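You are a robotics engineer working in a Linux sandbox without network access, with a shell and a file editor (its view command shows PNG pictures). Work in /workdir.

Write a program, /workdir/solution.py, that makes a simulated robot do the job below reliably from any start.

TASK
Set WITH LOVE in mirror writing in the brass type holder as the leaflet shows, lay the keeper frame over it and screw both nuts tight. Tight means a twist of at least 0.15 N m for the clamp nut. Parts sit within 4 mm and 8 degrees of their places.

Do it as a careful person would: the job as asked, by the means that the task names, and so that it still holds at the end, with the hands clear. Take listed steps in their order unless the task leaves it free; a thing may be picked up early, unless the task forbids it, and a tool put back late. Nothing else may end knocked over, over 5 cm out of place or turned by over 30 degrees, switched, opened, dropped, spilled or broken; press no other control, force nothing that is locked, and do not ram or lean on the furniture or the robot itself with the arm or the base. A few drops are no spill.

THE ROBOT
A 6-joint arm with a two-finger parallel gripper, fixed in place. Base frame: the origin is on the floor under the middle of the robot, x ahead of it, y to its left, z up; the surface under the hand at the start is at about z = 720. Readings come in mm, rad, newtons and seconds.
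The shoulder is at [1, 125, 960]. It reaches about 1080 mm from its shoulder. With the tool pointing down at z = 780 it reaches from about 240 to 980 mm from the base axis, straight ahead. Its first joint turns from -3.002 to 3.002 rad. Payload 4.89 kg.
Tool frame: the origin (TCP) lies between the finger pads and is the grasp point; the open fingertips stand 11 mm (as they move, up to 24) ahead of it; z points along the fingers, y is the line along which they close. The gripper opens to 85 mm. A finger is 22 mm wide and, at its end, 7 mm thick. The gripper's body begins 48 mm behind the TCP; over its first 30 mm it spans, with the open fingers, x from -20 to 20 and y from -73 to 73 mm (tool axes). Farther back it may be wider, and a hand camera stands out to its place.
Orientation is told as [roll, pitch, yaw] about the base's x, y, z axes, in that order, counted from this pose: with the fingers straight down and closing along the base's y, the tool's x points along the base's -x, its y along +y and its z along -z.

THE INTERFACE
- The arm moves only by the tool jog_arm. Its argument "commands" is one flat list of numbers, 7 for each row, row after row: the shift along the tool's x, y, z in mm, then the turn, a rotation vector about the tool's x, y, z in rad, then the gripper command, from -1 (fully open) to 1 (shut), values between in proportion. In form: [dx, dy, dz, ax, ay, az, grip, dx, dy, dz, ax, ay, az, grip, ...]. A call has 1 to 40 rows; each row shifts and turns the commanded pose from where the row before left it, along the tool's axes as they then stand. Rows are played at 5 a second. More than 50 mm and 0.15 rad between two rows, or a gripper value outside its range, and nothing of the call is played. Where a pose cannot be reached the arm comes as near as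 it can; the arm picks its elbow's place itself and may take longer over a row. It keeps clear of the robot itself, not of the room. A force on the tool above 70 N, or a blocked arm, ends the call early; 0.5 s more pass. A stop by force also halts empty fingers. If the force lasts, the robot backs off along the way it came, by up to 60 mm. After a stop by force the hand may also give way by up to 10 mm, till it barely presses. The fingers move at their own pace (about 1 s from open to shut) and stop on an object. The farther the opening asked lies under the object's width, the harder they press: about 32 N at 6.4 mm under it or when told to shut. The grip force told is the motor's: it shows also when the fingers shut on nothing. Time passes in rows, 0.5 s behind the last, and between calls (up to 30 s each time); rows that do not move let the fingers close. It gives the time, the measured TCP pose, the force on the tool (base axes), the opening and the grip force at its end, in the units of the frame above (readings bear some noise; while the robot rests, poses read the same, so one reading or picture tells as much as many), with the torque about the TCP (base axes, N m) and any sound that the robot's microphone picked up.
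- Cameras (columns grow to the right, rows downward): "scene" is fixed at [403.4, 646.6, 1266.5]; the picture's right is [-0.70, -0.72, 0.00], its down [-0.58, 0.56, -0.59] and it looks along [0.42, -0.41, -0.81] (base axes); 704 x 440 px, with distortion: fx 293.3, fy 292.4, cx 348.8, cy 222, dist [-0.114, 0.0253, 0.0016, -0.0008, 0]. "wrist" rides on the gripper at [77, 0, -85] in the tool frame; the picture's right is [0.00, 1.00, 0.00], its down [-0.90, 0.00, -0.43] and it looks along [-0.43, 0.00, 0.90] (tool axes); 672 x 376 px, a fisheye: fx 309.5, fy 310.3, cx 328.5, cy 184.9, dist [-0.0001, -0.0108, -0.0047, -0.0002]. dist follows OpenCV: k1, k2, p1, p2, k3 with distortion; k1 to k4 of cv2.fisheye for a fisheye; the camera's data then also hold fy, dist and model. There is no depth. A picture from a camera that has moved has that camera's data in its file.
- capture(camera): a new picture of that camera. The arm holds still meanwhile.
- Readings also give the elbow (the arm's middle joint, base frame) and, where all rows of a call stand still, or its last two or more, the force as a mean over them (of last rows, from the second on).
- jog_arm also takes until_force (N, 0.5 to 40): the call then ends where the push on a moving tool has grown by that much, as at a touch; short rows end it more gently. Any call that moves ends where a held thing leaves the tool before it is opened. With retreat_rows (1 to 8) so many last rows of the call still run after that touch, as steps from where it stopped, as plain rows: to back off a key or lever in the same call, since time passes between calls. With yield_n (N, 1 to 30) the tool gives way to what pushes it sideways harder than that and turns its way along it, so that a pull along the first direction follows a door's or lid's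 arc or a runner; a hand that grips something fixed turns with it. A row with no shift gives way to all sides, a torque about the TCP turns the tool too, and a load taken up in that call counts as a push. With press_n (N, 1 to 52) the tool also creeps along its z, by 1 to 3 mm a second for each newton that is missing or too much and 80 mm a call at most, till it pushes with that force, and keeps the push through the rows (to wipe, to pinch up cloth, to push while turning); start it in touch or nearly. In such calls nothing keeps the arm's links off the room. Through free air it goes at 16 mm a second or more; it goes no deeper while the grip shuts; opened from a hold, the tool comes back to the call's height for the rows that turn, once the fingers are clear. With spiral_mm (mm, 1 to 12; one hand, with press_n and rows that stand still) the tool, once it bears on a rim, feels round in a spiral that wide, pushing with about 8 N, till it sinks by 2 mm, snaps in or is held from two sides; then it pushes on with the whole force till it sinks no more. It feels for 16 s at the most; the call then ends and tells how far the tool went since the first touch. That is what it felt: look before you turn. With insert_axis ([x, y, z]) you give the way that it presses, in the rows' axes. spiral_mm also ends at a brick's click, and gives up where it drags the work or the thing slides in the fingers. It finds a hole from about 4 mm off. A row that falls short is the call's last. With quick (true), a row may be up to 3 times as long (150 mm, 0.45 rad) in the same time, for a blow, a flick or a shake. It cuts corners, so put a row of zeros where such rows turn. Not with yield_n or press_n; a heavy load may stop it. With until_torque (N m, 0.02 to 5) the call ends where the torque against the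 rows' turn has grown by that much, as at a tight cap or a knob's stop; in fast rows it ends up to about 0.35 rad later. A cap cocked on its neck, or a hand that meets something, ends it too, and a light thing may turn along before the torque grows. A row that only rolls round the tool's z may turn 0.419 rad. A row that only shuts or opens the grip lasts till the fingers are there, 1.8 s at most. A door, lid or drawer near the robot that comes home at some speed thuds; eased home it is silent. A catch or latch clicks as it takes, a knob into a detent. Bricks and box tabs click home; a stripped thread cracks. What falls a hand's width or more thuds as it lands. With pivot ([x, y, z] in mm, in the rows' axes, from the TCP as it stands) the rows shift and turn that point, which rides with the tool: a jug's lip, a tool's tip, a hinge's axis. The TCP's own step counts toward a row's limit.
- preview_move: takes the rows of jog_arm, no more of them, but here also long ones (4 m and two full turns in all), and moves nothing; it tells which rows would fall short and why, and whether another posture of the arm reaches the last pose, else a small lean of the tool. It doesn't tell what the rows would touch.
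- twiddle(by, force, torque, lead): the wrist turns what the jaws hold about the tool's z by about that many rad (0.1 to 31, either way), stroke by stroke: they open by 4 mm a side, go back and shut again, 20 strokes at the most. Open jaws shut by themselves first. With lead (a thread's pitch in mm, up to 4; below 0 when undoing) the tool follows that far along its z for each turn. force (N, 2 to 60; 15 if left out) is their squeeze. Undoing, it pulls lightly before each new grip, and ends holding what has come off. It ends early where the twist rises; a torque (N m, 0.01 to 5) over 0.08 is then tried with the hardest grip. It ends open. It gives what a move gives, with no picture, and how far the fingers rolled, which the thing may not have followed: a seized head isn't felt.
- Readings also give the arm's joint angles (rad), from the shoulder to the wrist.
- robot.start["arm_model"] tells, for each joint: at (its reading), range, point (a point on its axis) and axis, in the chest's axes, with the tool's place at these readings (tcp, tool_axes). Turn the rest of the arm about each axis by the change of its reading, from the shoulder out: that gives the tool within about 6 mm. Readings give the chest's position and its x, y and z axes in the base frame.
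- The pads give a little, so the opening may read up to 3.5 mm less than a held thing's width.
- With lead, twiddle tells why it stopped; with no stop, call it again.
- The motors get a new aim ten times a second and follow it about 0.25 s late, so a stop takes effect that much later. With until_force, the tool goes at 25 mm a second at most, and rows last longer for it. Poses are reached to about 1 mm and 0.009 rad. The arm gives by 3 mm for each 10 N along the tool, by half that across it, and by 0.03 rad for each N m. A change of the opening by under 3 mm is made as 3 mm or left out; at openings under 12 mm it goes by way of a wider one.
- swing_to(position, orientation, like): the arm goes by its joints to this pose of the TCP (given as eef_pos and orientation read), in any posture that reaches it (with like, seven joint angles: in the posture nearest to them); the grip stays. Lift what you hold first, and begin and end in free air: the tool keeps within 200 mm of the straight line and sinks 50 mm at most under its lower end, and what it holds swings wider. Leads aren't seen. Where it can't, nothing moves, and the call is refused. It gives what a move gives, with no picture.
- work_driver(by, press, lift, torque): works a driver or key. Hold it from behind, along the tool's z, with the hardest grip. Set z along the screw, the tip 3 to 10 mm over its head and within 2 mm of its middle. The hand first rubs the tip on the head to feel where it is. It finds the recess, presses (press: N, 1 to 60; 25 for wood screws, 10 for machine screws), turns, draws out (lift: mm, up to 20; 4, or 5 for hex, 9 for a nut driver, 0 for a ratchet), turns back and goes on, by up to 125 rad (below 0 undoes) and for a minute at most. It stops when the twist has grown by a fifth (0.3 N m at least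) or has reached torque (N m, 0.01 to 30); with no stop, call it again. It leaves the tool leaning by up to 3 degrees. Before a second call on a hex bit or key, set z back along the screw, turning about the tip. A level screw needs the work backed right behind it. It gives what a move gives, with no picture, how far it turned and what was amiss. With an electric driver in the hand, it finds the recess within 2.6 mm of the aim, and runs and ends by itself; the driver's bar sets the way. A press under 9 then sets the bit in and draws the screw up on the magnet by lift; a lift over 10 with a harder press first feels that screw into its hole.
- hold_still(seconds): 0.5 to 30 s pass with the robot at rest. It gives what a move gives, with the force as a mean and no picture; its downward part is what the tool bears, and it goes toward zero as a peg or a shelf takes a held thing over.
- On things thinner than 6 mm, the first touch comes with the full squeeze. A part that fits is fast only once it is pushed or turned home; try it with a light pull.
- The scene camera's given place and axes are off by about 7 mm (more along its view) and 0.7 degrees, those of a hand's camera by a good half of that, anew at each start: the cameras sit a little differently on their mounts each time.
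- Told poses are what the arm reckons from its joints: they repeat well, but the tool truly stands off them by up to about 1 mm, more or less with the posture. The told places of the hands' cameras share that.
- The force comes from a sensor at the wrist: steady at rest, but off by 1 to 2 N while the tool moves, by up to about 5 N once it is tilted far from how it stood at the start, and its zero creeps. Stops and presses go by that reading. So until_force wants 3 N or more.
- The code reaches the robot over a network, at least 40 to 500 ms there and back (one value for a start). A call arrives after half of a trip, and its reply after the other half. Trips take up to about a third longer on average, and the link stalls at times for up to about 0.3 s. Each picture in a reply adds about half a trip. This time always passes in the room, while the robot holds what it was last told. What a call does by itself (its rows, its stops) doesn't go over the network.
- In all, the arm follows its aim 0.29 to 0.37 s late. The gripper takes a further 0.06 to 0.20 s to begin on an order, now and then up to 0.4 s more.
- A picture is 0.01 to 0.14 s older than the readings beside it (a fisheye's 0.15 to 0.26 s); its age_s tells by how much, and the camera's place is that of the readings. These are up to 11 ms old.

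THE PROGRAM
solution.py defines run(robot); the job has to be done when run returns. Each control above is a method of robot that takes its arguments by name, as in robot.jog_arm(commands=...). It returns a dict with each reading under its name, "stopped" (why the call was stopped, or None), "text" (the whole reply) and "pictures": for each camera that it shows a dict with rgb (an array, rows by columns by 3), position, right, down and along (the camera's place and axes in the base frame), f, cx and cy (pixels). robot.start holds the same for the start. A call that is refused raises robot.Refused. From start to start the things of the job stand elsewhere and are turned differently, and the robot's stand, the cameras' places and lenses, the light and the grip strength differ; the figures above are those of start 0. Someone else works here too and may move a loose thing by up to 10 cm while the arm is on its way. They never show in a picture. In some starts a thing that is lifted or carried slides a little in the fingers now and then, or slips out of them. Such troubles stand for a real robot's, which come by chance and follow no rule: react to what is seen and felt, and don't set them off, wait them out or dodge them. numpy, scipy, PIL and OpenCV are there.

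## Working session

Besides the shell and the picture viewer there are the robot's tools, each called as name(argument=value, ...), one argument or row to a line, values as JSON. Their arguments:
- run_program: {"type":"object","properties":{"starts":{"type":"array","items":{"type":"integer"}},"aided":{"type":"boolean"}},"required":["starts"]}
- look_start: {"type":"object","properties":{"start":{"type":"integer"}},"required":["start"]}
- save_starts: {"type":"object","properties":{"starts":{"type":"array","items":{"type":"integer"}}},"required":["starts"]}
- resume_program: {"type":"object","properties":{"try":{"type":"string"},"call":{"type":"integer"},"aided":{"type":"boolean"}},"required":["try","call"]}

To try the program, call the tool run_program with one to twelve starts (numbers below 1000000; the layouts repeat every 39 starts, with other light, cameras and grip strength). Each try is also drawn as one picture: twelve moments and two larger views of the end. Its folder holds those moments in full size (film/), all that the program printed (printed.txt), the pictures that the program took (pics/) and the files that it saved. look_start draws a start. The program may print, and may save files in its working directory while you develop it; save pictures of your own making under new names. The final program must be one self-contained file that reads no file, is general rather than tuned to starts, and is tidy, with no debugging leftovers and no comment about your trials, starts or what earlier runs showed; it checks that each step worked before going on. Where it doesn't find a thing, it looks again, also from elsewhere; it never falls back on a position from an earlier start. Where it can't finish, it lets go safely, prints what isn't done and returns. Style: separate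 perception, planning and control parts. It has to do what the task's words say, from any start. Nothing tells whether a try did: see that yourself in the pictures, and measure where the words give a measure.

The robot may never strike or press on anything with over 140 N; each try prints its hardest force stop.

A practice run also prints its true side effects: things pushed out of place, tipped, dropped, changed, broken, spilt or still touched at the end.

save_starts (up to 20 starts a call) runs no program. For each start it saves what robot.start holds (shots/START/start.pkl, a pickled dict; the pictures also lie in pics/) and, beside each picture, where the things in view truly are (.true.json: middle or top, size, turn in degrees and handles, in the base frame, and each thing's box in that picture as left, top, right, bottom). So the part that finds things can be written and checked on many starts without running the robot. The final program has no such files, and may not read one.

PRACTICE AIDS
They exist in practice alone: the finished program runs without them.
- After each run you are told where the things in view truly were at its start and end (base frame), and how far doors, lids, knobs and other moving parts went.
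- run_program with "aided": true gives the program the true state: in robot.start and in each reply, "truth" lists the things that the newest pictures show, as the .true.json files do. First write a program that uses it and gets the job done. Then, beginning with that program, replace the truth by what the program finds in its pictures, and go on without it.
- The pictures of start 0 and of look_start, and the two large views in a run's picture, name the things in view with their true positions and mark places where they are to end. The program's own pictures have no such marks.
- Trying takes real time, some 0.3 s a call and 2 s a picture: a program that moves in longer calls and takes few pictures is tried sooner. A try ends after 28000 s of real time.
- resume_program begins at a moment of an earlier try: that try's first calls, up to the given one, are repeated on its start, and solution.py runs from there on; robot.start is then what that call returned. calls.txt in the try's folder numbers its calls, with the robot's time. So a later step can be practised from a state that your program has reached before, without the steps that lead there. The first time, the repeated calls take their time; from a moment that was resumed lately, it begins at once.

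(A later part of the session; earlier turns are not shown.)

View /workdir/v.png

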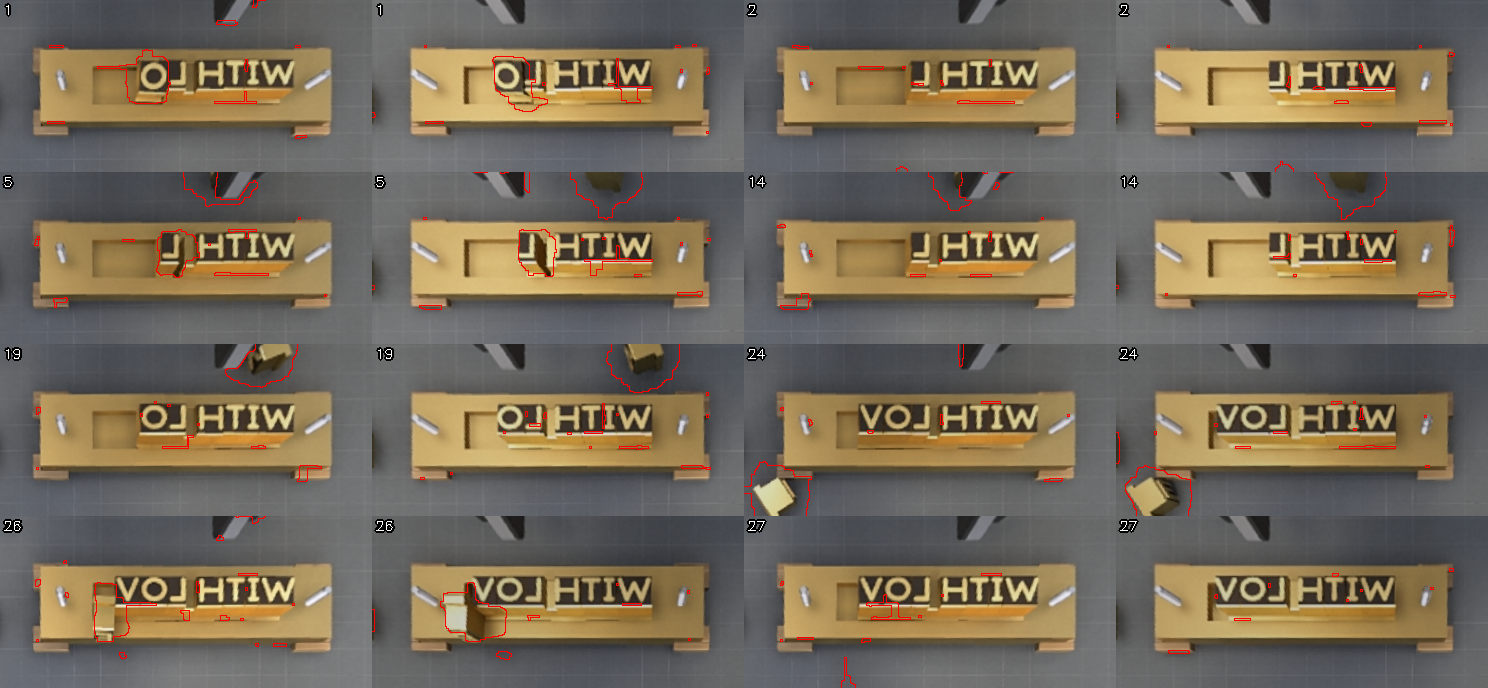

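```bash
cd /workdir; wc -l src/*.py; ls dev; ls -d runs/* 2>/dev/null | tail -5; ls
```

```text
  179 src/a_head.py
  268 src/b_kit.py
  240 src/c_vision.py
  266 src/d_find.py
  281 src/dz_bench.py
  281 src/e_plan.py
  109 src/f_control.py
  392 src/g_job.py
 2016 total
_b.py
_res.py
b_drop.py
b_nut.py
base.py
c_blob.py
c_blob2.py
c_cal.py
c_cal2.py
c_hand.py
c_held.py
c_id.py
c_keep.py
c_line.py
c_mat.py
c_plan.py
c_reach.py
c_sight.py
c_spots.py
c_stray.py
c_tip.py
c_tmp.py
c_tmp2.py
cal.pkl
common.py
drops.py
geo1.py
geo2.py
m0.npy
mk_resume.py
mont.py
rep.py
sub.py
t_all.py
t_fine.py
t_log.py
t_nut.py
t_nut2.py
t_nut3.py
t_place.py
vis0.py
runs/025_start32
runs/025_start33
runs/025_start5
runs/025_start8
runs/026_start8
build.py
dev
lib.py
pics
runs
shots
solution.py
src
start0
tab.py
v.png
v2.png
v3.png
v4.png
```

```bash
cd /workdir; cat src/a_head.py src/b_kit.py
```

```text
"""Sets WITH LOVE in mirror writing in the type holder, lays the keeper frame on and screws it down.

Parts of this file: geometry, the kit's dimensions, perception, planning, control, the job.
Lengths are in mm, angles in rad, forces in N. A pose is a 4 x 4 matrix in the robot's base frame.
"""
from dataclasses import dataclass, field
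from functools import lru_cache
from itertools import product

import cv2
import numpy as np
from numpy.lib.stride_tricks import sliding_window_view
from scipy import ndimage
from scipy.optimize import least_squares
from scipy.spatial.transform import Rotation


class Trouble(Exception):
    """A step did not go as planned."""


# ======================================================================================
# Geometry
# ======================================================================================

X, Y, Z = np.eye(3)
DEG = np.pi / 180


def make_pose(axes=None, origin=(0, 0, 0)):
    pose = np.eye(4)
    pose[:3, :3] = np.eye(3) if axes is None else axes
    pose[:3, 3] = origin
    return pose


def shift(x=0.0, y=0.0, z=0.0):
    return make_pose(origin=(x, y, z))


def turn(axis, angle=1.0):
    return make_pose(cv2.Rodrigues(np.asarray(axis, float) * angle)[0])


def inverse(pose):
    return make_pose(pose[:3, :3].T, -pose[:3, :3].T @ pose[:3, 3])


def apply(pose, points):
    return np.asarray(points, float) @ pose[:3, :3].T + pose[:3, 3]


def level_pose(origin, yaw):
    return shift(*origin) @ turn(Z, yaw)


def heading(vector):
    return np.arctan2(vector[1], vector[0])


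def wrap(angle):
    return (angle + np.pi) % (2 * np.pi) - np.pi


def unit(vectors):
    return vectors / np.maximum(np.linalg.norm(vectors, axis=-1, keepdims=True), 1e-9)


def rotation_between(a, b):
    """The rotation vector, in a's axes, that turns pose a into pose b."""
    return Rotation.from_matrix(a[:3, :3].T @ b[:3, :3]).as_rotvec()


def tilt_of(pose):
    return np.arccos(np.clip(pose[2, 2], -1, 1))


def plumbed(tool):
    """The tool's pose, turned the shortest way till the fingers point straight down."""
    axis = np.cross(tool[:3, 2], -Z)
    swing = turn(unit(axis), np.arctan2(np.linalg.norm(axis), -tool[2, 2]))
    return make_pose(swing[:3, :3] @ tool[:3, :3], tool[:3, 3])


def raised(pose, height):
    """The pose, lifted to that height if it is lower."""
    return shift(z=max(0.0, height - pose[2, 3])) @ pose


def drawn_in(pose, distance):
    """The pose, moved level toward the robot."""
    return shift(*-distance * unit(pose[:3, 3] * (X + Y))) @ pose


def apart(a, b):
    """The level distance of two points."""
    return float(np.hypot(a[0] - b[0], a[1] - b[1]))


def nudged(pose, step, axes):
    """The pose after a small shift and turn (six numbers, in the given axes) about its origin."""
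    return make_pose(turn(axes @ step[3:])[:3, :3] @ pose[:3, :3], pose[:3, 3] + axes @ step[:3])


@dataclass
class Box:
    low: np.ndarray
    high: np.ndarray
    pose: np.ndarray = field(default_factory=make_pose)

    def __post_init__(self):
        self.low, self.high = np.minimum(self.low, self.high), np.maximum(self.low, self.high)

    def placed(self, pose):
        return Box(self.low, self.high, pose @ self.pose)

    def grown(self, margin):
        return Box(self.low - margin, self.high + margin, self.pose)

    def widened(self, margin):
        return Box(self.low - margin * (X + Y), self.high + margin * (X + Y), self.pose)

    def corners(self):
        picks = np.array(list(np.ndindex(2, 2, 2)), bool)
        return apply(self.pose, np.where(picks, self.high, self.low))

    def holds(self, points, axes=3):
        local = apply(inverse(self.pose), points)
        return ((local > self.low) & (local < self.high))[..., :axes].all(-1)

    def under(self, points):
        """Which points lie over or under the box."""
        return self.holds(points, axes=2)

    def hides(self, points, eye):
        """Which points have this box between them and the eye."""
        local = inverse(self.pose)
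        start = apply(local, points)
        ray = apply(local, eye) - start + 1e-9
        a, b = (self.low - start) / ray, (self.high - start) / ray
        enter, leave = np.minimum(a, b).max(-1), np.maximum(a, b).min(-1)
        return (enter < leave) & (leave > 0) & (enter < 1)


def least_gap(boxes, others):
    """A lower bound of the distance between two sets of boxes; below zero they overlap."""
    def measures(group):
        poses = np.array([box.pose for box in group])
        low, high = np.array([box.low for box in group]), np.array([box.high for box in group])
        axes = poses[:, :3, :3].transpose(0, 2, 1)
        return poses[:, :3, 3] + np.einsum("ni,nij->nj", (low + high) / 2, axes), axes, (high - low) / 2

    (middle_a, axes_a, half_a), (middle_b, axes_b, half_b) = measures(boxes), measures(others)
    a, b = np.broadcast_arrays(axes_a[:, None], axes_b[None])
    crossed = np.cross(a[:, :, :, None], b[:, :, None]).reshape(len(boxes), len(others), 9, 3)
    lines = np.concatenate([a, b, unit(crossed + 1e-6)], axis=2)
    distance = np.abs(lines @ (middle_a[:, None] - middle_b)[..., None])
    extent = (np.abs(lines @ a.swapaxes(2, 3)) @ half_a[:, None, :, None]
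              + np.abs(lines @ b.swapaxes(2, 3)) @ half_b[None, :, :, None])
    return float((distance - extent).max(axis=2).min())


def centred_box(half_x, half_y, bottom, top):
    return Box([-half_x, -half_y, bottom], [half_x, half_y, top])


def frame_boxes(outer, inner, bottom, top):
    """A plate with a window, as four boxes; outer and inner are half sizes."""
    sides = [Box([-outer[0], s * inner[1], bottom], [outer[0], s * outer[1], top]) for s in (-1, 1)]
    ends = [Box([s * inner[0], -outer[1], bottom], [s * outer[0], outer[1], top]) for s in (-1, 1)]
    return sides + ends


def in_sight(points, eye, boxes):
    seen = np.ones(np.shape(points)[:-1], bool)
    for box in boxes:
        seen &= ~box.hides(points, eye)
    return seen


# ======================================================================================
# The kit and the hand
# ======================================================================================
# The holder's frame lies in the middle of its top face, with x along the line of type and
# y toward the leaflet. The line begins at +x, and the letters' heads point to +y.

TABLE_HEIGHT = 720.0
LINE = "WITH LOVE"
SPACER, NUT, KEEPER = " ", "nut", "keeper"
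SYMMETRIC = "IHON" + SPACER
WIDTH = {"W": 23.0, "I": 9.0, "T": 14.0, "H": 17.0, SPACER: 7.0, "L": 12.0, "O": 18.0, "V": 16.0,
         "E": 13.0, "K": 15.0, "N": 20.0}
FOOT_HALF, FOOT_HEIGHT = 13.0, 4.8
BODY_HALF, BODY_HEIGHT, SPACER_HEIGHT, CHAMFER = 10.0, 20.2, 16.0, 1.0
TYPE_HEIGHT, STROKE = 22.6, 3.0

HOLDER_HALF, HOLDER_HEIGHT = (102.0, 25.0), 13.0
POCKET_HALF, POCKET_DEPTH = (65.5, 13.5), 5.85
STUD_X, STUD_RADIUS, STUD_HEIGHT = 86.0, 3.0, 18.0
KEEPER_HALF, WINDOW_HALF, KEEPER_THICKNESS, HOLE_RADIUS = (102.0, 22.0), (65.8, 10.7), 5.0, 3.7
NUT_RADIUS, NUT_HEIGHT, HUB_RADIUS, HUB_HEIGHT = 10.8, 14.0, 6.0, 5.0

THREAD_PITCH, PLAIN_TIP = 1.0, 6.0      # a nut drops over the stud's plain tip before its thread takes

BOARD_THICKNESS = 10.0
BOARD = Box([-300, -150, -HOLDER_HEIGHT - BOARD_THICKNESS], [300, 170, -HOLDER_HEIGHT])
LABEL = Box([-65, -145, -HOLDER_HEIGHT], [65, -127, -HOLDER_HEIGHT])
TABLE = Box([-900, -900, -200], [900, 900, BOARD.low[2]])
LEAFLET = Box([-230, 0, 0], [230, 120, 305], shift(0, 178, BOARD.low[2]) @ turn(X, -20 * DEG))
HOLDER_BODY = centred_box(*HOLDER_HALF, -HOLDER_HEIGHT, 0)
CORNER_BLOCKS = [Box([i * x, j * y, -HOLDER_HEIGHT], [i * 109, j * 32, -2.5])
                 for x, y in ((83, 25), (102, 13)) for i in (-1, 1) for j in (-1, 1)]
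KEEPER_BARS = [Box([i * 69, 85, -HOLDER_HEIGHT], [i * 77, 135, -3]) for i in (-1, 1)]
NUT_PEGS = [centred_box(half, half, -HOLDER_HEIGHT, top).placed(shift(i * 190, 70))
            for half, top in ((6.5, -1), (2.5, 9)) for i in (-1, 1)]
FIXTURES = CORNER_BLOCKS + KEEPER_BARS + NUT_PEGS
WORK_AREA = Box([-440, -300, -50], [440, 160, 50])
KEEPER_REST = shift(0, 110, -3)

PAD_HALF_WIDTH, PAD_THICKNESS, PAD_LENGTH = 11.0, 7.0, 38.0
FULL_OPENING, STRAY_OPENING = 85.0, 46.0
CLEAR_HEIGHT = 68.0     # of the tool over the holder, at which it carries a part across the bench
FINGERS_DOWN = make_pose(np.diag([-1.0, 1.0, -1.0]))
CAMERA_ON_TOOL = make_pose(np.column_stack([Y, [-0.9026, 0, -0.4305], [-0.4305, 0, 0.9026]]),
                           (76.8, 0.0, -84.6))

BRASS, RAISED, INK, BLACK, STEEL = range(5)


def tip_ahead(opening):
    """How far the fingertips stand ahead of the tool's origin."""
    return float(np.interp(opening, [0, 12, 20, 25, 34, 42, 53, 64, 75, 85],
                           [23.9, 24.3, 24.2, 24.1, 23.3, 22.4, 20.5, 17.8, 14.6, 10.8]))


def finger_boxes(opening):
    """The pads, their backs and the links over them, in the tool's frame."""
    tip, inner = tip_ahead(opening), opening / 2
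    boxes = []
    for s in (-1, 1):
        boxes += [Box([-PAD_HALF_WIDTH, s * inner, tip - PAD_LENGTH],
                      [PAD_HALF_WIDTH, s * (inner + PAD_THICKNESS), tip]),
                  Box([-8, s * (inner + 5), tip - PAD_LENGTH], [8, s * (inner + 14), tip - 5]),
                  Box([-20, s * (inner + 2), -48], [20, s * max(inner + 36, 66), tip - 33])]
    return boxes


def hand_boxes(opening):
    """The fingers, and with some room to spare the gripper's body, the flange and the camera."""
    return finger_boxes(opening) + [centred_box(26, 78, -80, -46), centred_box(46, 50, -290, -74),
                                    Box([-70, -26, -48], [70, 26, 11], CAMERA_ON_TOOL)]


def pen_strokes(letter):
    """The middle lines of a letter's strokes, mirrored as they stand on the slug."""
    angles = np.linspace(0, 2 * np.pi, 25)
    strokes = {
        "W": [[(-1, 1), (-0.52, -1), (0, 0.6), (0.52, -1), (1, 1)]],
        "I": [[(0, -1), (0, 1)], [(-1, 1), (1, 1)], [(-1, -1), (1, -1)]],
        "T": [[(0, -1), (0, 1)], [(-1, 1), (1, 1)]],
        "H": [[(-1, -1), (-1, 1)], [(1, -1), (1, 1)], [(-1, 0), (1, 0)]],
        "L": [[(1, 1), (1, -1), (-1, -1)]],
        "O": [np.column_stack([np.cos(angles), np.sin(angles)])],
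        "V": [[(-1, 1), (0, -1), (1, 1)]],
        "E": [[(-1, 1), (1, 1), (1, -1), (-1, -1)], [(1, 0), (-0.7, 0)]],
        "K": [[(1, -1), (1, 1)], [(-1, 1), (1, -0.2)], [(0.3, 0.2), (-1, -1)]],
        "N": [[(1, -1), (1, 1), (-1, -1), (-1, 1)]],
    }[letter]
    return [np.array(line, float) * [(WIDTH[letter] - 5) / 2, 6.0] for line in strokes]


def stroke_offsets(letter, points):
    """For each point of the face, the vector to the nearest middle line of the letter."""
    starts = np.vstack([line[:-1] for line in pen_strokes(letter)])
    spans = np.vstack([line[1:] for line in pen_strokes(letter)]) - starts
    along = np.clip(((points[:, None] - starts) * spans).sum(-1) / (spans ** 2).sum(-1), 0, 1)
    offsets = starts + along[..., None] * spans - points[:, None]
    return offsets[np.arange(len(points)), np.linalg.norm(offsets, axis=-1).argmin(1)]


class Shape:
    """A part as the camera meets it: solid boxes, points on its edges, spots of its surface."""

    def __init__(self, solids):
        self.solids = solids
        self.edges = np.zeros((0, 7))     # point, direction, length that it stands for
        self.skin = np.zeros((0, 8))      # point, normal, area that it stands for, material
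        self.hull = np.vstack([box.corners() for box in solids])

    def add_line(self, corners, spacing=2.0):
        corners = np.array(corners, float)
        for a, b in zip(corners[:-1], corners[1:]):
            length = np.linalg.norm(b - a)
            count = max(1, round(length / spacing))
            rows = [[*(a + (b - a) * (i + 0.5) / count), *unit(b - a), length / count] for i in range(count)]
            self.edges = np.vstack([self.edges, rows])

    def add_rectangle(self, half, z, spacing):
        self.add_line([(half[0] * i, half[1] * j, z) for i, j in
                       [(-1, -1), (1, -1), (1, 1), (-1, 1), (-1, -1)]], spacing)

    def add_circle(self, x, z, radius, count):
        angles = np.linspace(0, 2 * np.pi, count + 1)
        radius /= np.cos(np.pi / count)
        self.add_line([(x + radius * np.cos(a), radius * np.sin(a), z) for a in angles], 100)

    def add_face(self, corner, u, v, material, spacing=2.5):
        """A rectangle spanned by u and v; it faces along u x v. Returns its rows of the skin."""
        u, v = np.array(u, float), np.array(v, float)
        counts = [max(1, round(np.linalg.norm(side) / spacing)) for side in (u, v)]
        normal = np.cross(u, v)
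        rows = [[*(corner + u * (i + 0.5) / counts[0] + v * (j + 0.5) / counts[1]), *unit(normal),
                 np.linalg.norm(normal) / np.prod(counts), material] for i, j in np.ndindex(*counts)]
        self.skin = np.vstack([self.skin, rows])
        return self.skin[-len(rows):]

    def add_walls(self, box, material):
        """The four upright faces of a box."""
        dx, dy, dz = np.diag(box.high - box.low)
        for corner, u in ((box.low, dx), (box.low + dx, dy), (box.low + dx + dy, -dx), (box.low + dy, -dy)):
            self.add_face(corner, u, dz, material)

    def boxes(self, pose):
        return [box.placed(pose) for box in self.solids]

    def visible(self, rows, pose, eye):
        """The rows of edges or skin that the part itself does not hide from the eye."""
        local_eye = apply(inverse(pose), eye)
        return rows[in_sight(rows[:, :3], local_eye, [box.grown(-0.05) for box in self.solids])]

    def resting(self, pose, height):
        """The pose, raised or lowered till the part's lowest point is at that height."""
        return shift(z=height - apply(pose, self.hull)[:, 2].min()) @ pose

    def bounds(self, pose):
        return Box(self.hull.min(0), self.hull.max(0), pose)

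    def middle(self, pose):
        return apply(pose, (self.hull.min(0) + self.hull.max(0)) / 2)


def body_height(kind):
    return SPACER_HEIGHT if kind == SPACER else BODY_HEIGHT


@lru_cache(None)
def slug_shape(kind):
    """A slug's frame lies in the middle of its sole, with x across its width and z to its face."""
    half, top = WIDTH[kind] / 2, body_height(kind)
    foot = centred_box(half, FOOT_HALF, 0, FOOT_HEIGHT)
    body = centred_box(half, BODY_HALF, FOOT_HEIGHT - 0.2, top - CHAMFER)
    crown = centred_box(half - 0.6, BODY_HALF - CHAMFER, top - CHAMFER - 0.2, top)
    shape = Shape([foot, body, crown])
    flank = [(FOOT_HALF, 0), (FOOT_HALF, FOOT_HEIGHT), (BODY_HALF, FOOT_HEIGHT), (BODY_HALF, top - CHAMFER)]
    profile = [(-y, z) for y, z in flank[::-1]] + flank
    for x in (-half, half):
        shape.add_line([(x, y, z) for y, z in profile])
    for y, z in profile:
        shape.add_line([(-half, y, z), (half, y, z)])
    shape.add_rectangle(crown.high, top, 2.0)
    shape.add_walls(foot, BRASS)
    shape.add_walls(body, BRASS)
    shape.add_face(foot.low, 2 * FOOT_HALF * Y, 2 * half * X, BRASS)
    for y in (-FOOT_HALF, BODY_HALF):
        shape.add_face(np.array([-half, y, FOOT_HEIGHT]), 2 * half * X, (FOOT_HALF - BODY_HALF) * Y, BRASS)
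    face = shape.add_face(crown.high * [-1, -1, 1], 2 * crown.high[0] * X, 2 * crown.high[1] * Y, BRASS, 1.25)
    if kind != SPACER:
        raised = np.linalg.norm(stroke_offsets(kind, face[:, :2]), axis=1) < STROKE / 2
        face[raised, 2], face[:, 7] = TYPE_HEIGHT, np.where(raised, RAISED, INK)
        shape.edges = np.vstack([shape.edges, letter_outline(kind)])
        shape.hull = np.vstack([shape.hull, face[raised, :3]])
    return shape


def letter_outline(letter, spacing=1.5):
    """Edge rows round the raised letter."""
    grid = np.mgrid[-12:12:0.1, -9:9:0.1].transpose(1, 2, 0)
    near = np.linalg.norm(stroke_offsets(letter, grid.reshape(-1, 2)), axis=1) < STROKE / 2
    loops, _ = cv2.findContours(near.reshape(grid.shape[:2]).astype(np.uint8), cv2.RETR_LIST,
                                cv2.CHAIN_APPROX_NONE)
    points = np.vstack([grid[loop[:, 0, 1], loop[:, 0, 0]][::round(spacing / 0.115)] for loop in loops])
    offsets = stroke_offsets(letter, points)
    inward = unit(offsets)
    points = points + offsets - inward * STROKE / 2
    return np.array([[*p, TYPE_HEIGHT, n[1], -n[0], 0, spacing] for p, n in zip(points, inward)])


@lru_cache(None)
def holder_shape():
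    studs = [centred_box(STUD_RADIUS, STUD_RADIUS, 0, STUD_HEIGHT).placed(shift(s * STUD_X)) for s in (-1, 1)]
    shape = Shape(frame_boxes(HOLDER_HALF, POCKET_HALF, -HOLDER_HEIGHT, 0) + studs)
    shape.add_rectangle(HOLDER_HALF, 0, 4.0)
    shape.add_rectangle(POCKET_HALF, 0, 3.0)
    for y in (-HOLDER_HALF[1], HOLDER_HALF[1]):
        shape.add_line([(-80, y, -HOLDER_HEIGHT), (80, y, -HOLDER_HEIGHT)], 8.0)
    shape.add_face(np.array([-HOLDER_HALF[0], -HOLDER_HALF[1], 0]),
                   2 * HOLDER_HALF[0] * X, 2 * HOLDER_HALF[1] * Y, BRASS, 6.0)
    return shape


@lru_cache(None)
def keeper_shape(glare=0.0):
    """The keeper's frame lies in the middle of its lower face. Glare makes its bright top look wider."""
    top, (length, width) = KEEPER_THICKNESS, np.add(KEEPER_HALF, glare)
    shape = Shape(frame_boxes(KEEPER_HALF, WINDOW_HALF, 0, top))
    for s in (-1, 1):
        shape.add_line([(x * (length - 4), s * width, top) for x in (-1, 1)], 4.0)
        shape.add_line([(s * length, y * (width - 4), top) for y in (-1, 1)], 3.0)
        shape.add_circle(s * STUD_X, top, HOLE_RADIUS - glare, 12)
    shape.add_rectangle(np.subtract(WINDOW_HALF, glare), top, 3.0)
    for box in shape.solids:
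        dx, dy, dz = np.diag(box.high - box.low)
        shape.add_face(box.low + dz, dx, dy, STEEL, 6.0)
    return shape


@lru_cache(None)
def nut_shape():
    """A nut's frame lies in the middle of its hub's end, with z to its knurled head."""
    side = NUT_RADIUS * np.cos(np.pi / 4)
    head = [centred_box(side, side, HUB_HEIGHT, NUT_HEIGHT).placed(turn(Z, a * np.pi / 12)) for a in range(6)]
    shape = Shape(head + [centred_box(HUB_RADIUS - 1, HUB_RADIUS - 1, 0, HUB_HEIGHT)])
    for z in (HUB_HEIGHT, NUT_HEIGHT):
        shape.add_circle(0, z, NUT_RADIUS, 36)
    for z in (0, NUT_HEIGHT):
        shape.add_circle(0, z, STUD_RADIUS + 0.3, 12)
    shape.add_circle(0, 0, HUB_RADIUS, 20)
    for angle in np.arange(12) * np.pi / 6:
        rim = turn(Z, angle)
        shape.add_face(apply(rim, [HUB_RADIUS, -1.6, 0]), 3.2 * rim[:3, 1], HUB_HEIGHT * Z, BLACK)
    for box in head[:2]:
        dx, dy, dz = (box.pose[:3, :3] * (box.high - box.low)).T
        shape.add_face(apply(box.pose, box.low) + dz, dx, dy, BLACK)
        shape.add_face(apply(box.pose, box.low), dy, dx, BLACK)
    for angle in np.arange(16) * np.pi / 8:
        rim = turn(Z, angle)
        shape.add_face(apply(rim, [NUT_RADIUS, -2.1, HUB_HEIGHT]), 4.2 * rim[:3, 1],
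                       (NUT_HEIGHT - HUB_HEIGHT) * Z, BLACK)
    return shape


def shape_of(kind):
    return nut_shape() if kind == NUT else keeper_shape() if kind == KEEPER else slug_shape(kind)


def name_of(kind):
    return {NUT: "clamp nut", KEEPER: "keeper frame", SPACER: "spacer"}.get(kind, f"letter {kind}")
```

```bash
cd /workdir; cat src/e_plan.py
```

```text
# ======================================================================================
# Planning: what the arm reaches, and how parts are taken and turned
# ======================================================================================

class Kinematics:
    """The arm's own model of its joints."""

    def __init__(self, start):
        model = start["arm_model"]
        self.home, self.limits = np.array(model["at"]), np.array(model["range"])
        self.points, self.axes = np.array(model["point"]), np.array(model["axis"])
        self.chest = make_pose(np.transpose(start["chest axes"]), start["chest position"])
        self.tool = make_pose(np.transpose(model["tool_axes"]), model["tcp"])

    def forward(self, joints):
        """The tool's pose, its shift and turn for a turn of each joint, and the joints' places."""
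        link, points, axes = self.chest, [], []
        for point, axis, angle in zip(self.points, self.axes, joints - self.home):
            points.append(apply(link, point))
            axes.append(link[:3, :3] @ axis)
            link = link @ shift(*point) @ turn(axis, angle) @ shift(*-point)
        tool = link @ self.tool
        return tool, np.hstack([np.cross(axes, tool[:3, 3] - points), axes]).T, points

    def solve(self, pose, margin=0.06):
        """The joint angles for a pose in the arm's usual posture, or None if it is out of reach.

        The elbow is not quite stretched, nor does the upper arm lean back toward the robot's body.
        """
        joints, scale = self.home.copy(), np.array([1, 1, 1, 300, 300, 300.0])
        for _ in range(40):
            roll = (inverse(self.forward(joints)[0]) @ pose)[:2, :2]
            joints[-1] = wrap(joints[-1] + np.arctan2(roll[1, 0] - roll[0, 1], roll[0, 0] + roll[1, 1]))
            tool, slopes, _ = self.forward(joints)
            miss = scale * np.concatenate([pose[:3, 3] - tool[:3, 3],
                                           tool[:3, :3] @ rotation_between(tool, pose)])
            if np.linalg.norm(miss) < 1.0:
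                movable = self.limits[:, 1] > self.limits[:, 0]
                room = np.minimum(joints - self.limits[:, 0], self.limits[:, 1] - joints)
                clear = room[movable].min() > margin and room[3] > 3 * margin and joints[1] > margin - 0.4
                return joints if clear else None
            step = np.linalg.lstsq(scale[:, None] * slopes, miss, rcond=1e-4)[0]
            joints = joints + step * min(1.0, 0.4 / np.abs(step).max())
        return None

    def reaches(self, pose):
        return self.solve(pose) is not None

    def upright_near(self, pose):
        """The pose with the fingers straight down, drawn in toward the robot if need be."""
        poses = [drawn_in(plumbed(pose), inward) for inward in (0, 30, 60, 100)]
        return next(filter(self.reaches, poses), pose)

    def wrist_boxes(self, joints):
        return [centred_box(55, 55, -62, 62).placed(shift(*point)) for point in self.forward(joints)[2][4:6]]

    def route(self, start, goal):
        """Poses on a straight line that turn the tool the way round that the wrist allows."""
        first, last = self.solve(start, margin=-0.1), self.solve(goal, margin=0.0)
        if first is None or last is None or abs(last[-1] - first[-1]) < 2.0:
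            return [goal]
        return [make_pose(self.forward(first + part * (last - first))[0][:3, :3],
                          start[:3, 3] + part * (goal[:3, 3] - start[:3, 3]))
                for part in (0.25, 0.5, 0.75)] + [goal]


@dataclass
class Grasp:
    tool: np.ndarray    # the tool's pose in the part's frame
    span: float         # the part's width between the pads
    opening: float      # how far the fingers open to come and go
    worth: float = 0.0


def make_grasp(tip, span, opening, across=Y, angle=0.0, flip=0.0):
    """The fingers close along a part's x or y axis, and lean from its z axis by an angle about that."""
    square = turn(Z, heading(across) + np.pi / 2) @ FINGERS_DOWN
    return Grasp(shift(*tip) @ turn(across, angle) @ square @ turn(Z, flip) @ shift(z=-tip_ahead(span)),
                 span, opening)


def way_out(tool):
    """The steepest way up that leaves a part between the open pads untouched."""
    return unit(Z - tool[:3, 1] * tool[2, 1])


def setting_grasps(kind):
    """Grasps for an upright part, best first. The pads end short of where a slug meets the one before it."""
    if kind == KEEPER:
        return [make_grasp((x, 0, height), 2 * KEEPER_HALF[1], opening, flip=flip) for height in (-0.5, 1.0)
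                for x in (0, 20, -20, 40, -40) for opening in (58, 52) for flip in (0, np.pi)]
    if kind == NUT:
        return [make_grasp((offset, 0, HUB_HEIGHT + height), 2 * NUT_RADIUS, opening, angle=lean * DEG)
                for lean in (0, 8, -8, 16, -16) for height in (1.5, 3.5) for offset in (0, 5, -5) for opening in (34, 28)]
    offset = WIDTH[kind] / 2 - PAD_HALF_WIDTH - 0.5
    return [make_grasp((offset, 0, height), 2 * BODY_HALF, opening, flip=flip)
            for height in (7.5, 10.5) for flip in (0, np.pi) for opening in (32, 26)]


def bar_grasps():
    """Grasps by one of the keeper's long bars, with a finger in its window and the hand leaning across."""
    span, middle = KEEPER_HALF[1] - WINDOW_HALF[1], (KEEPER_HALF[1] + WINDOW_HALF[1]) / 2
    square = make_grasp((0, 0, 0), span, span).tool
    return [Grasp(shift(0, side * middle, height) @ turn(X, -side * lean * DEG) @ square @ turn(Z, flip), span, span + 9)
            for lean in (0, 6, 9, 12, 16) for height in (0.0, 1.5) for side in (-1, 1) for flip in (0, np.pi)]


def lean_cost(tool, up):
    """How near a grasp comes to the most that the hand may lean; the camera's side allows less."""
    lean = np.arccos(np.clip(-tool[:3, 2] @ up, -1, 1))
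    return lean / ((58 if tool[:3, 0] @ up > 0 else 38) * DEG)


def sheet(side, reach, low, high, step):
    """Points that cover an upright rectangle through a part's z axis."""
    return np.array([a * side + z * Z for a in np.linspace(-reach, reach, round(2 * reach / step) + 1)
                     for z in np.linspace(low, high, round((high - low) / step) + 1)])


def grip_faces(kind):
    """For each way to pinch a part: the axes across and along the pads, the span, where they may and may not bear."""
    nowhere = np.zeros((0, 3))
    if kind == NUT:
        return [(Y, X, 2 * NUT_RADIUS, sheet(X, 3, HUB_HEIGHT, NUT_HEIGHT, 1.2), nowhere)]
    half, top = WIDTH[kind] / 2, body_height(kind) - CHAMFER
    return [(Y, X, 2 * BODY_HALF, sheet(X, half, FOOT_HEIGHT, top, 1.5), sheet(X, half, 0, FOOT_HEIGHT, 2.5)),
            (X, Y, 2 * half, sheet(Y, BODY_HALF, 0, top, 1.5), nowhere)]


def turning_grasps(kind, before, after):
    """Grasps, best first, that keep the pads off the ground in one posture of a part and in another."""
    hull, ups, grasps = shape_of(kind).hull, (before[2, :3], after[2, :3]), []
    for across, side, span, face, foot in grip_faces(kind):
        if abs(across @ ups[0]) > 0.6 or abs(across @ ups[1]) > 0.1:
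            continue
        tips = sheet(side, 14, 0, 24, 0.7)
        for angle in np.arange(-180, 180, 6) * DEG:
            back = turn(across, angle)[:3, 2]
            wide = np.cross(across, back)
            if min(back @ up for up in ups) < np.cos(60 * DEG):
                continue

            def covered(points, margin):
                offsets = points - tips[:, None]
                return ((offsets @ back > -margin) & (np.abs(offsets @ wide) < PAD_HALF_WIDTH + margin)).sum(1)

            first, second = (tips @ up - PAD_HALF_WIDTH * abs(wide @ up) - (span / 2 + 12) * abs(across @ up)
                             - (hull @ up).min() for up in ups)
            area = 2.0 * covered(face, 0) * (covered(foot, 1.5) == 0)
            worth = (np.sqrt(np.minimum(area, 170)) - 0.4 * np.maximum(1.2 - second, 0)
                     - 0.05 * np.linalg.norm(tips - face.mean(0), axis=1))
            for clearance in (1.2, 5, 11.5):
                allowed = (first > clearance) & (second > -2.5) & (area > 24)
                best = np.where(allowed, worth, -np.inf).argmax()
                for flip, gap in np.ndindex(2, 2) if allowed.any() else ():
                    grasp = make_grasp(tips[best], span, span + (12, 7)[gap], across, angle, flip * np.pi)
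                    cost = max(lean_cost(grasp.tool, up) for up in ups)
                    grasp.worth = worth[best] - 2 * cost - gap
                    grasps += [grasp] * bool(cost <= 1)
    return sorted(grasps, key=lambda grasp: -grasp.worth)


def standing_postures(pose):
    """Upright, or for a slug on its front or back so nearly that it rocks onto its sole when let go."""
    return [turn(X, np.sign(pose[2, 1]) * 14 * DEG) if abs(pose[2, 1]) > 0.8 else np.eye(4)]


def search_pattern(step, rings):
    """Level offsets to try one after another, the nearest first."""
    offsets = [(step * (i - rings), step * (j - rings)) for i, j in np.ndindex(2 * rings + 1, 2 * rings + 1)]
    return sorted((offset for offset in offsets if np.hypot(*offset) < step * (rings + 0.3)), key=np.linalg.norm)


class Planner:
    """Chooses grasps and places that the arm reaches and that keep the hand off everything else."""

    def __init__(self, kinematics, holder, obstacles):
        self.kinematics, self.holder, self.obstacles = kinematics, holder, obstacles
        self.grounds = [TABLE.placed(holder), BOARD.widened(1.5).placed(holder), LEAFLET.placed(holder)]

    def fits(self, tool, opening, room):
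        """Whether the open hand can come to this pose with that much room beside the things around."""
        above = shift(*20 * way_out(tool)) @ tool
        hand = [box.placed(pose) for box in hand_boxes(opening) for pose in (tool, above)]
        if least_gap(hand, self.grounds) < 0.3 or least_gap(hand, self.obstacles) < room:
            return False
        joints = self.kinematics.solve(tool)
        return (joints is not None and self.kinematics.reaches(raised(above, self.holder[2, 3] + CLEAR_HEIGHT))
                and least_gap(self.kinematics.wrist_boxes(joints), self.grounds + self.obstacles) > 0)

    def choose(self, poses, grasps, rooms=(4, 2, 0.3)):
        """The first grasp that fits one of a part's poses, with as much room as can be had."""
        for room in rooms:
            for grasp in grasps:
                for pose in poses:
                    if self.fits(pose @ grasp.tool, grasp.opening, room):
                        return pose, grasp
        return None

    def like_poses(self, kind, pose):
        """The poses of a part that cannot be told from this one, as far as they matter for a grasp."""
        if kind == NUT and abs(pose[2, 2]) > 0.9:
            square = level_pose(pose[:3, 3], heading(self.holder[:3, 0])) @ turn(Y, np.pi * (pose[2, 2] < 0))
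            return [square @ turn(Z, angle * DEG) for angle in (0, 180, 45, -45, 135, -135, 90, -90)]
        return [pose, pose @ turn(Z, np.pi)] if kind in SYMMETRIC else [pose]

    def for_setting(self, kind, pose):
        return self.choose(self.like_poses(kind, pose), setting_grasps(kind))

    def free_place(self, kind, posture, grasp, near, next_grasps=()):
        """A pose on the board, close to a point, where a part can be put down and then taken again."""
        shape, top = shape_of(kind), self.holder[2, 3] - HOLDER_HEIGHT
        spots = level_grid(self.holder @ shift(0, -20), (260, 100), 20).reshape(-1, 3)
        turns = [level_pose((0, 0, 0), heading(self.holder[:3, 0])) @ yaw @ posture for yaw in yaws(12)]
        for room in (12, 4):
            for spot in sorted(spots, key=lambda point: apart(point, near)):
                if least_gap([centred_box(10, 10, -HOLDER_HEIGHT, 10).placed(shift(*spot))], self.obstacles) < room + 6:
                    continue
                for axes in turns:
                    place = shape.resting(shift(*spot - shape.middle(axes)) @ axes, top)
                    if (least_gap([shape.bounds(place)], self.obstacles) > room + 4
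                            and BOARD.placed(self.holder).under(shape.bounds(place).corners()).all()
                            and self.fits(shift(z=4) @ place @ grasp.tool, grasp.opening, room)
                            and (not next_grasps or self.choose([place], next_grasps, (room,)))):
                        return place
        return None

    def for_moving(self, kind, poses, posture, grasps):
        """A pose, grasp and place to bring a part into a posture from which it can be taken further."""
        chosen = self.choose(poses, grasps)
        if chosen is None:
            return None
        if tilt_of(posture) < 45 * DEG:
            following = setting_grasps(kind)[::20] if kind == KEEPER else []
        else:
            following = turning_grasps(kind, posture, standing_postures(posture)[0])[:2]
        place = self.free_place(kind, posture, chosen[1], poses[0][:3, 3], following)
        return None if place is None else (*chosen, place)

    def for_turning(self, kind, pose):
        """A move that stands a part up, or else lays it where it can be stood up next."""
        poses = self.like_poses(kind, pose) if kind == NUT else [pose]
        lying = sorted(lying_postures(kind)[:-1], key=lambda posture: -posture[2, :3] @ pose[2, :3])
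        plans = (self.for_moving(kind, poses, posture, turning_grasps(kind, poses[0], posture))
                 for posture in standing_postures(pose) + lying)
        return next(filter(None, plans), None)

    def for_stray(self, spot, first_yaw):
        """The lowest pose from which the open fingers close round a spot without meeting what belongs there."""
        heights = (1.5 - HOLDER_HEIGHT, 1.2, KEEPER_THICKNESS + 1.2, STUD_HEIGHT + 0.8)
        for height, offset, yaw in product(heights, (0, 5, -5, 9, -9), (0, 90, 45, -45)):
            tips = level_pose([*spot[:2], self.holder[2, 3] + height],
                              heading(self.holder[:3, 0]) + (first_yaw + yaw) * DEG) @ shift(offset)
            tool = tips @ FINGERS_DOWN @ shift(z=-tip_ahead(12))
            if all(self.fits(tool, share * STRAY_OPENING, 0.3) for share in (1, 0.5, 0)):
                return tool
        return None

    def open_spot(self, near):
        """A point on the board, close to another, with room all round."""
        spots = level_grid(self.holder @ shift(0, -70, -HOLDER_HEIGHT), (240, 40), 20).reshape(-1, 3)
        column = centred_box(15, 15, 0, 30)
        return max(spots, key=lambda spot: min(least_gap([column.placed(shift(*spot))], self.obstacles), 30)
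                   - 0.02 * apart(spot, near))

    def for_pushing(self, kind, pose):
        """The first and last pose of a stroke with shut fingers that pushes a hemmed-in part into the open."""
        shape, strokes = shape_of(kind), []
        hull, middle = apply(pose, shape.hull), shape.middle(pose)
        room = least_gap([shape.bounds(pose)], self.obstacles)
        for yaw in yaws(24):
            way = yaw[:3, 1]
            behind = middle + way * (((hull - middle) @ way).min() - PAD_THICKNESS - 4)
            first = shift(*behind[:2], hull[:, 2].min() + 2 + tip_ahead(0)) @ yaw @ FINGERS_DOWN
            rooms = [least_gap([shape.bounds(shift(*step * way) @ pose)], self.obstacles) for step in (10, 20, 30)]
            last = shift(*34 * way) @ first
            if min(rooms) > min(room, 0) - 1 and self.fits(first, 0, 0.3) and self.fits(last, 0, -3):
                strokes.append((rooms[-1], first, last))
        return max(strokes, key=lambda stroke: stroke[0])[1:] if strokes else None
```

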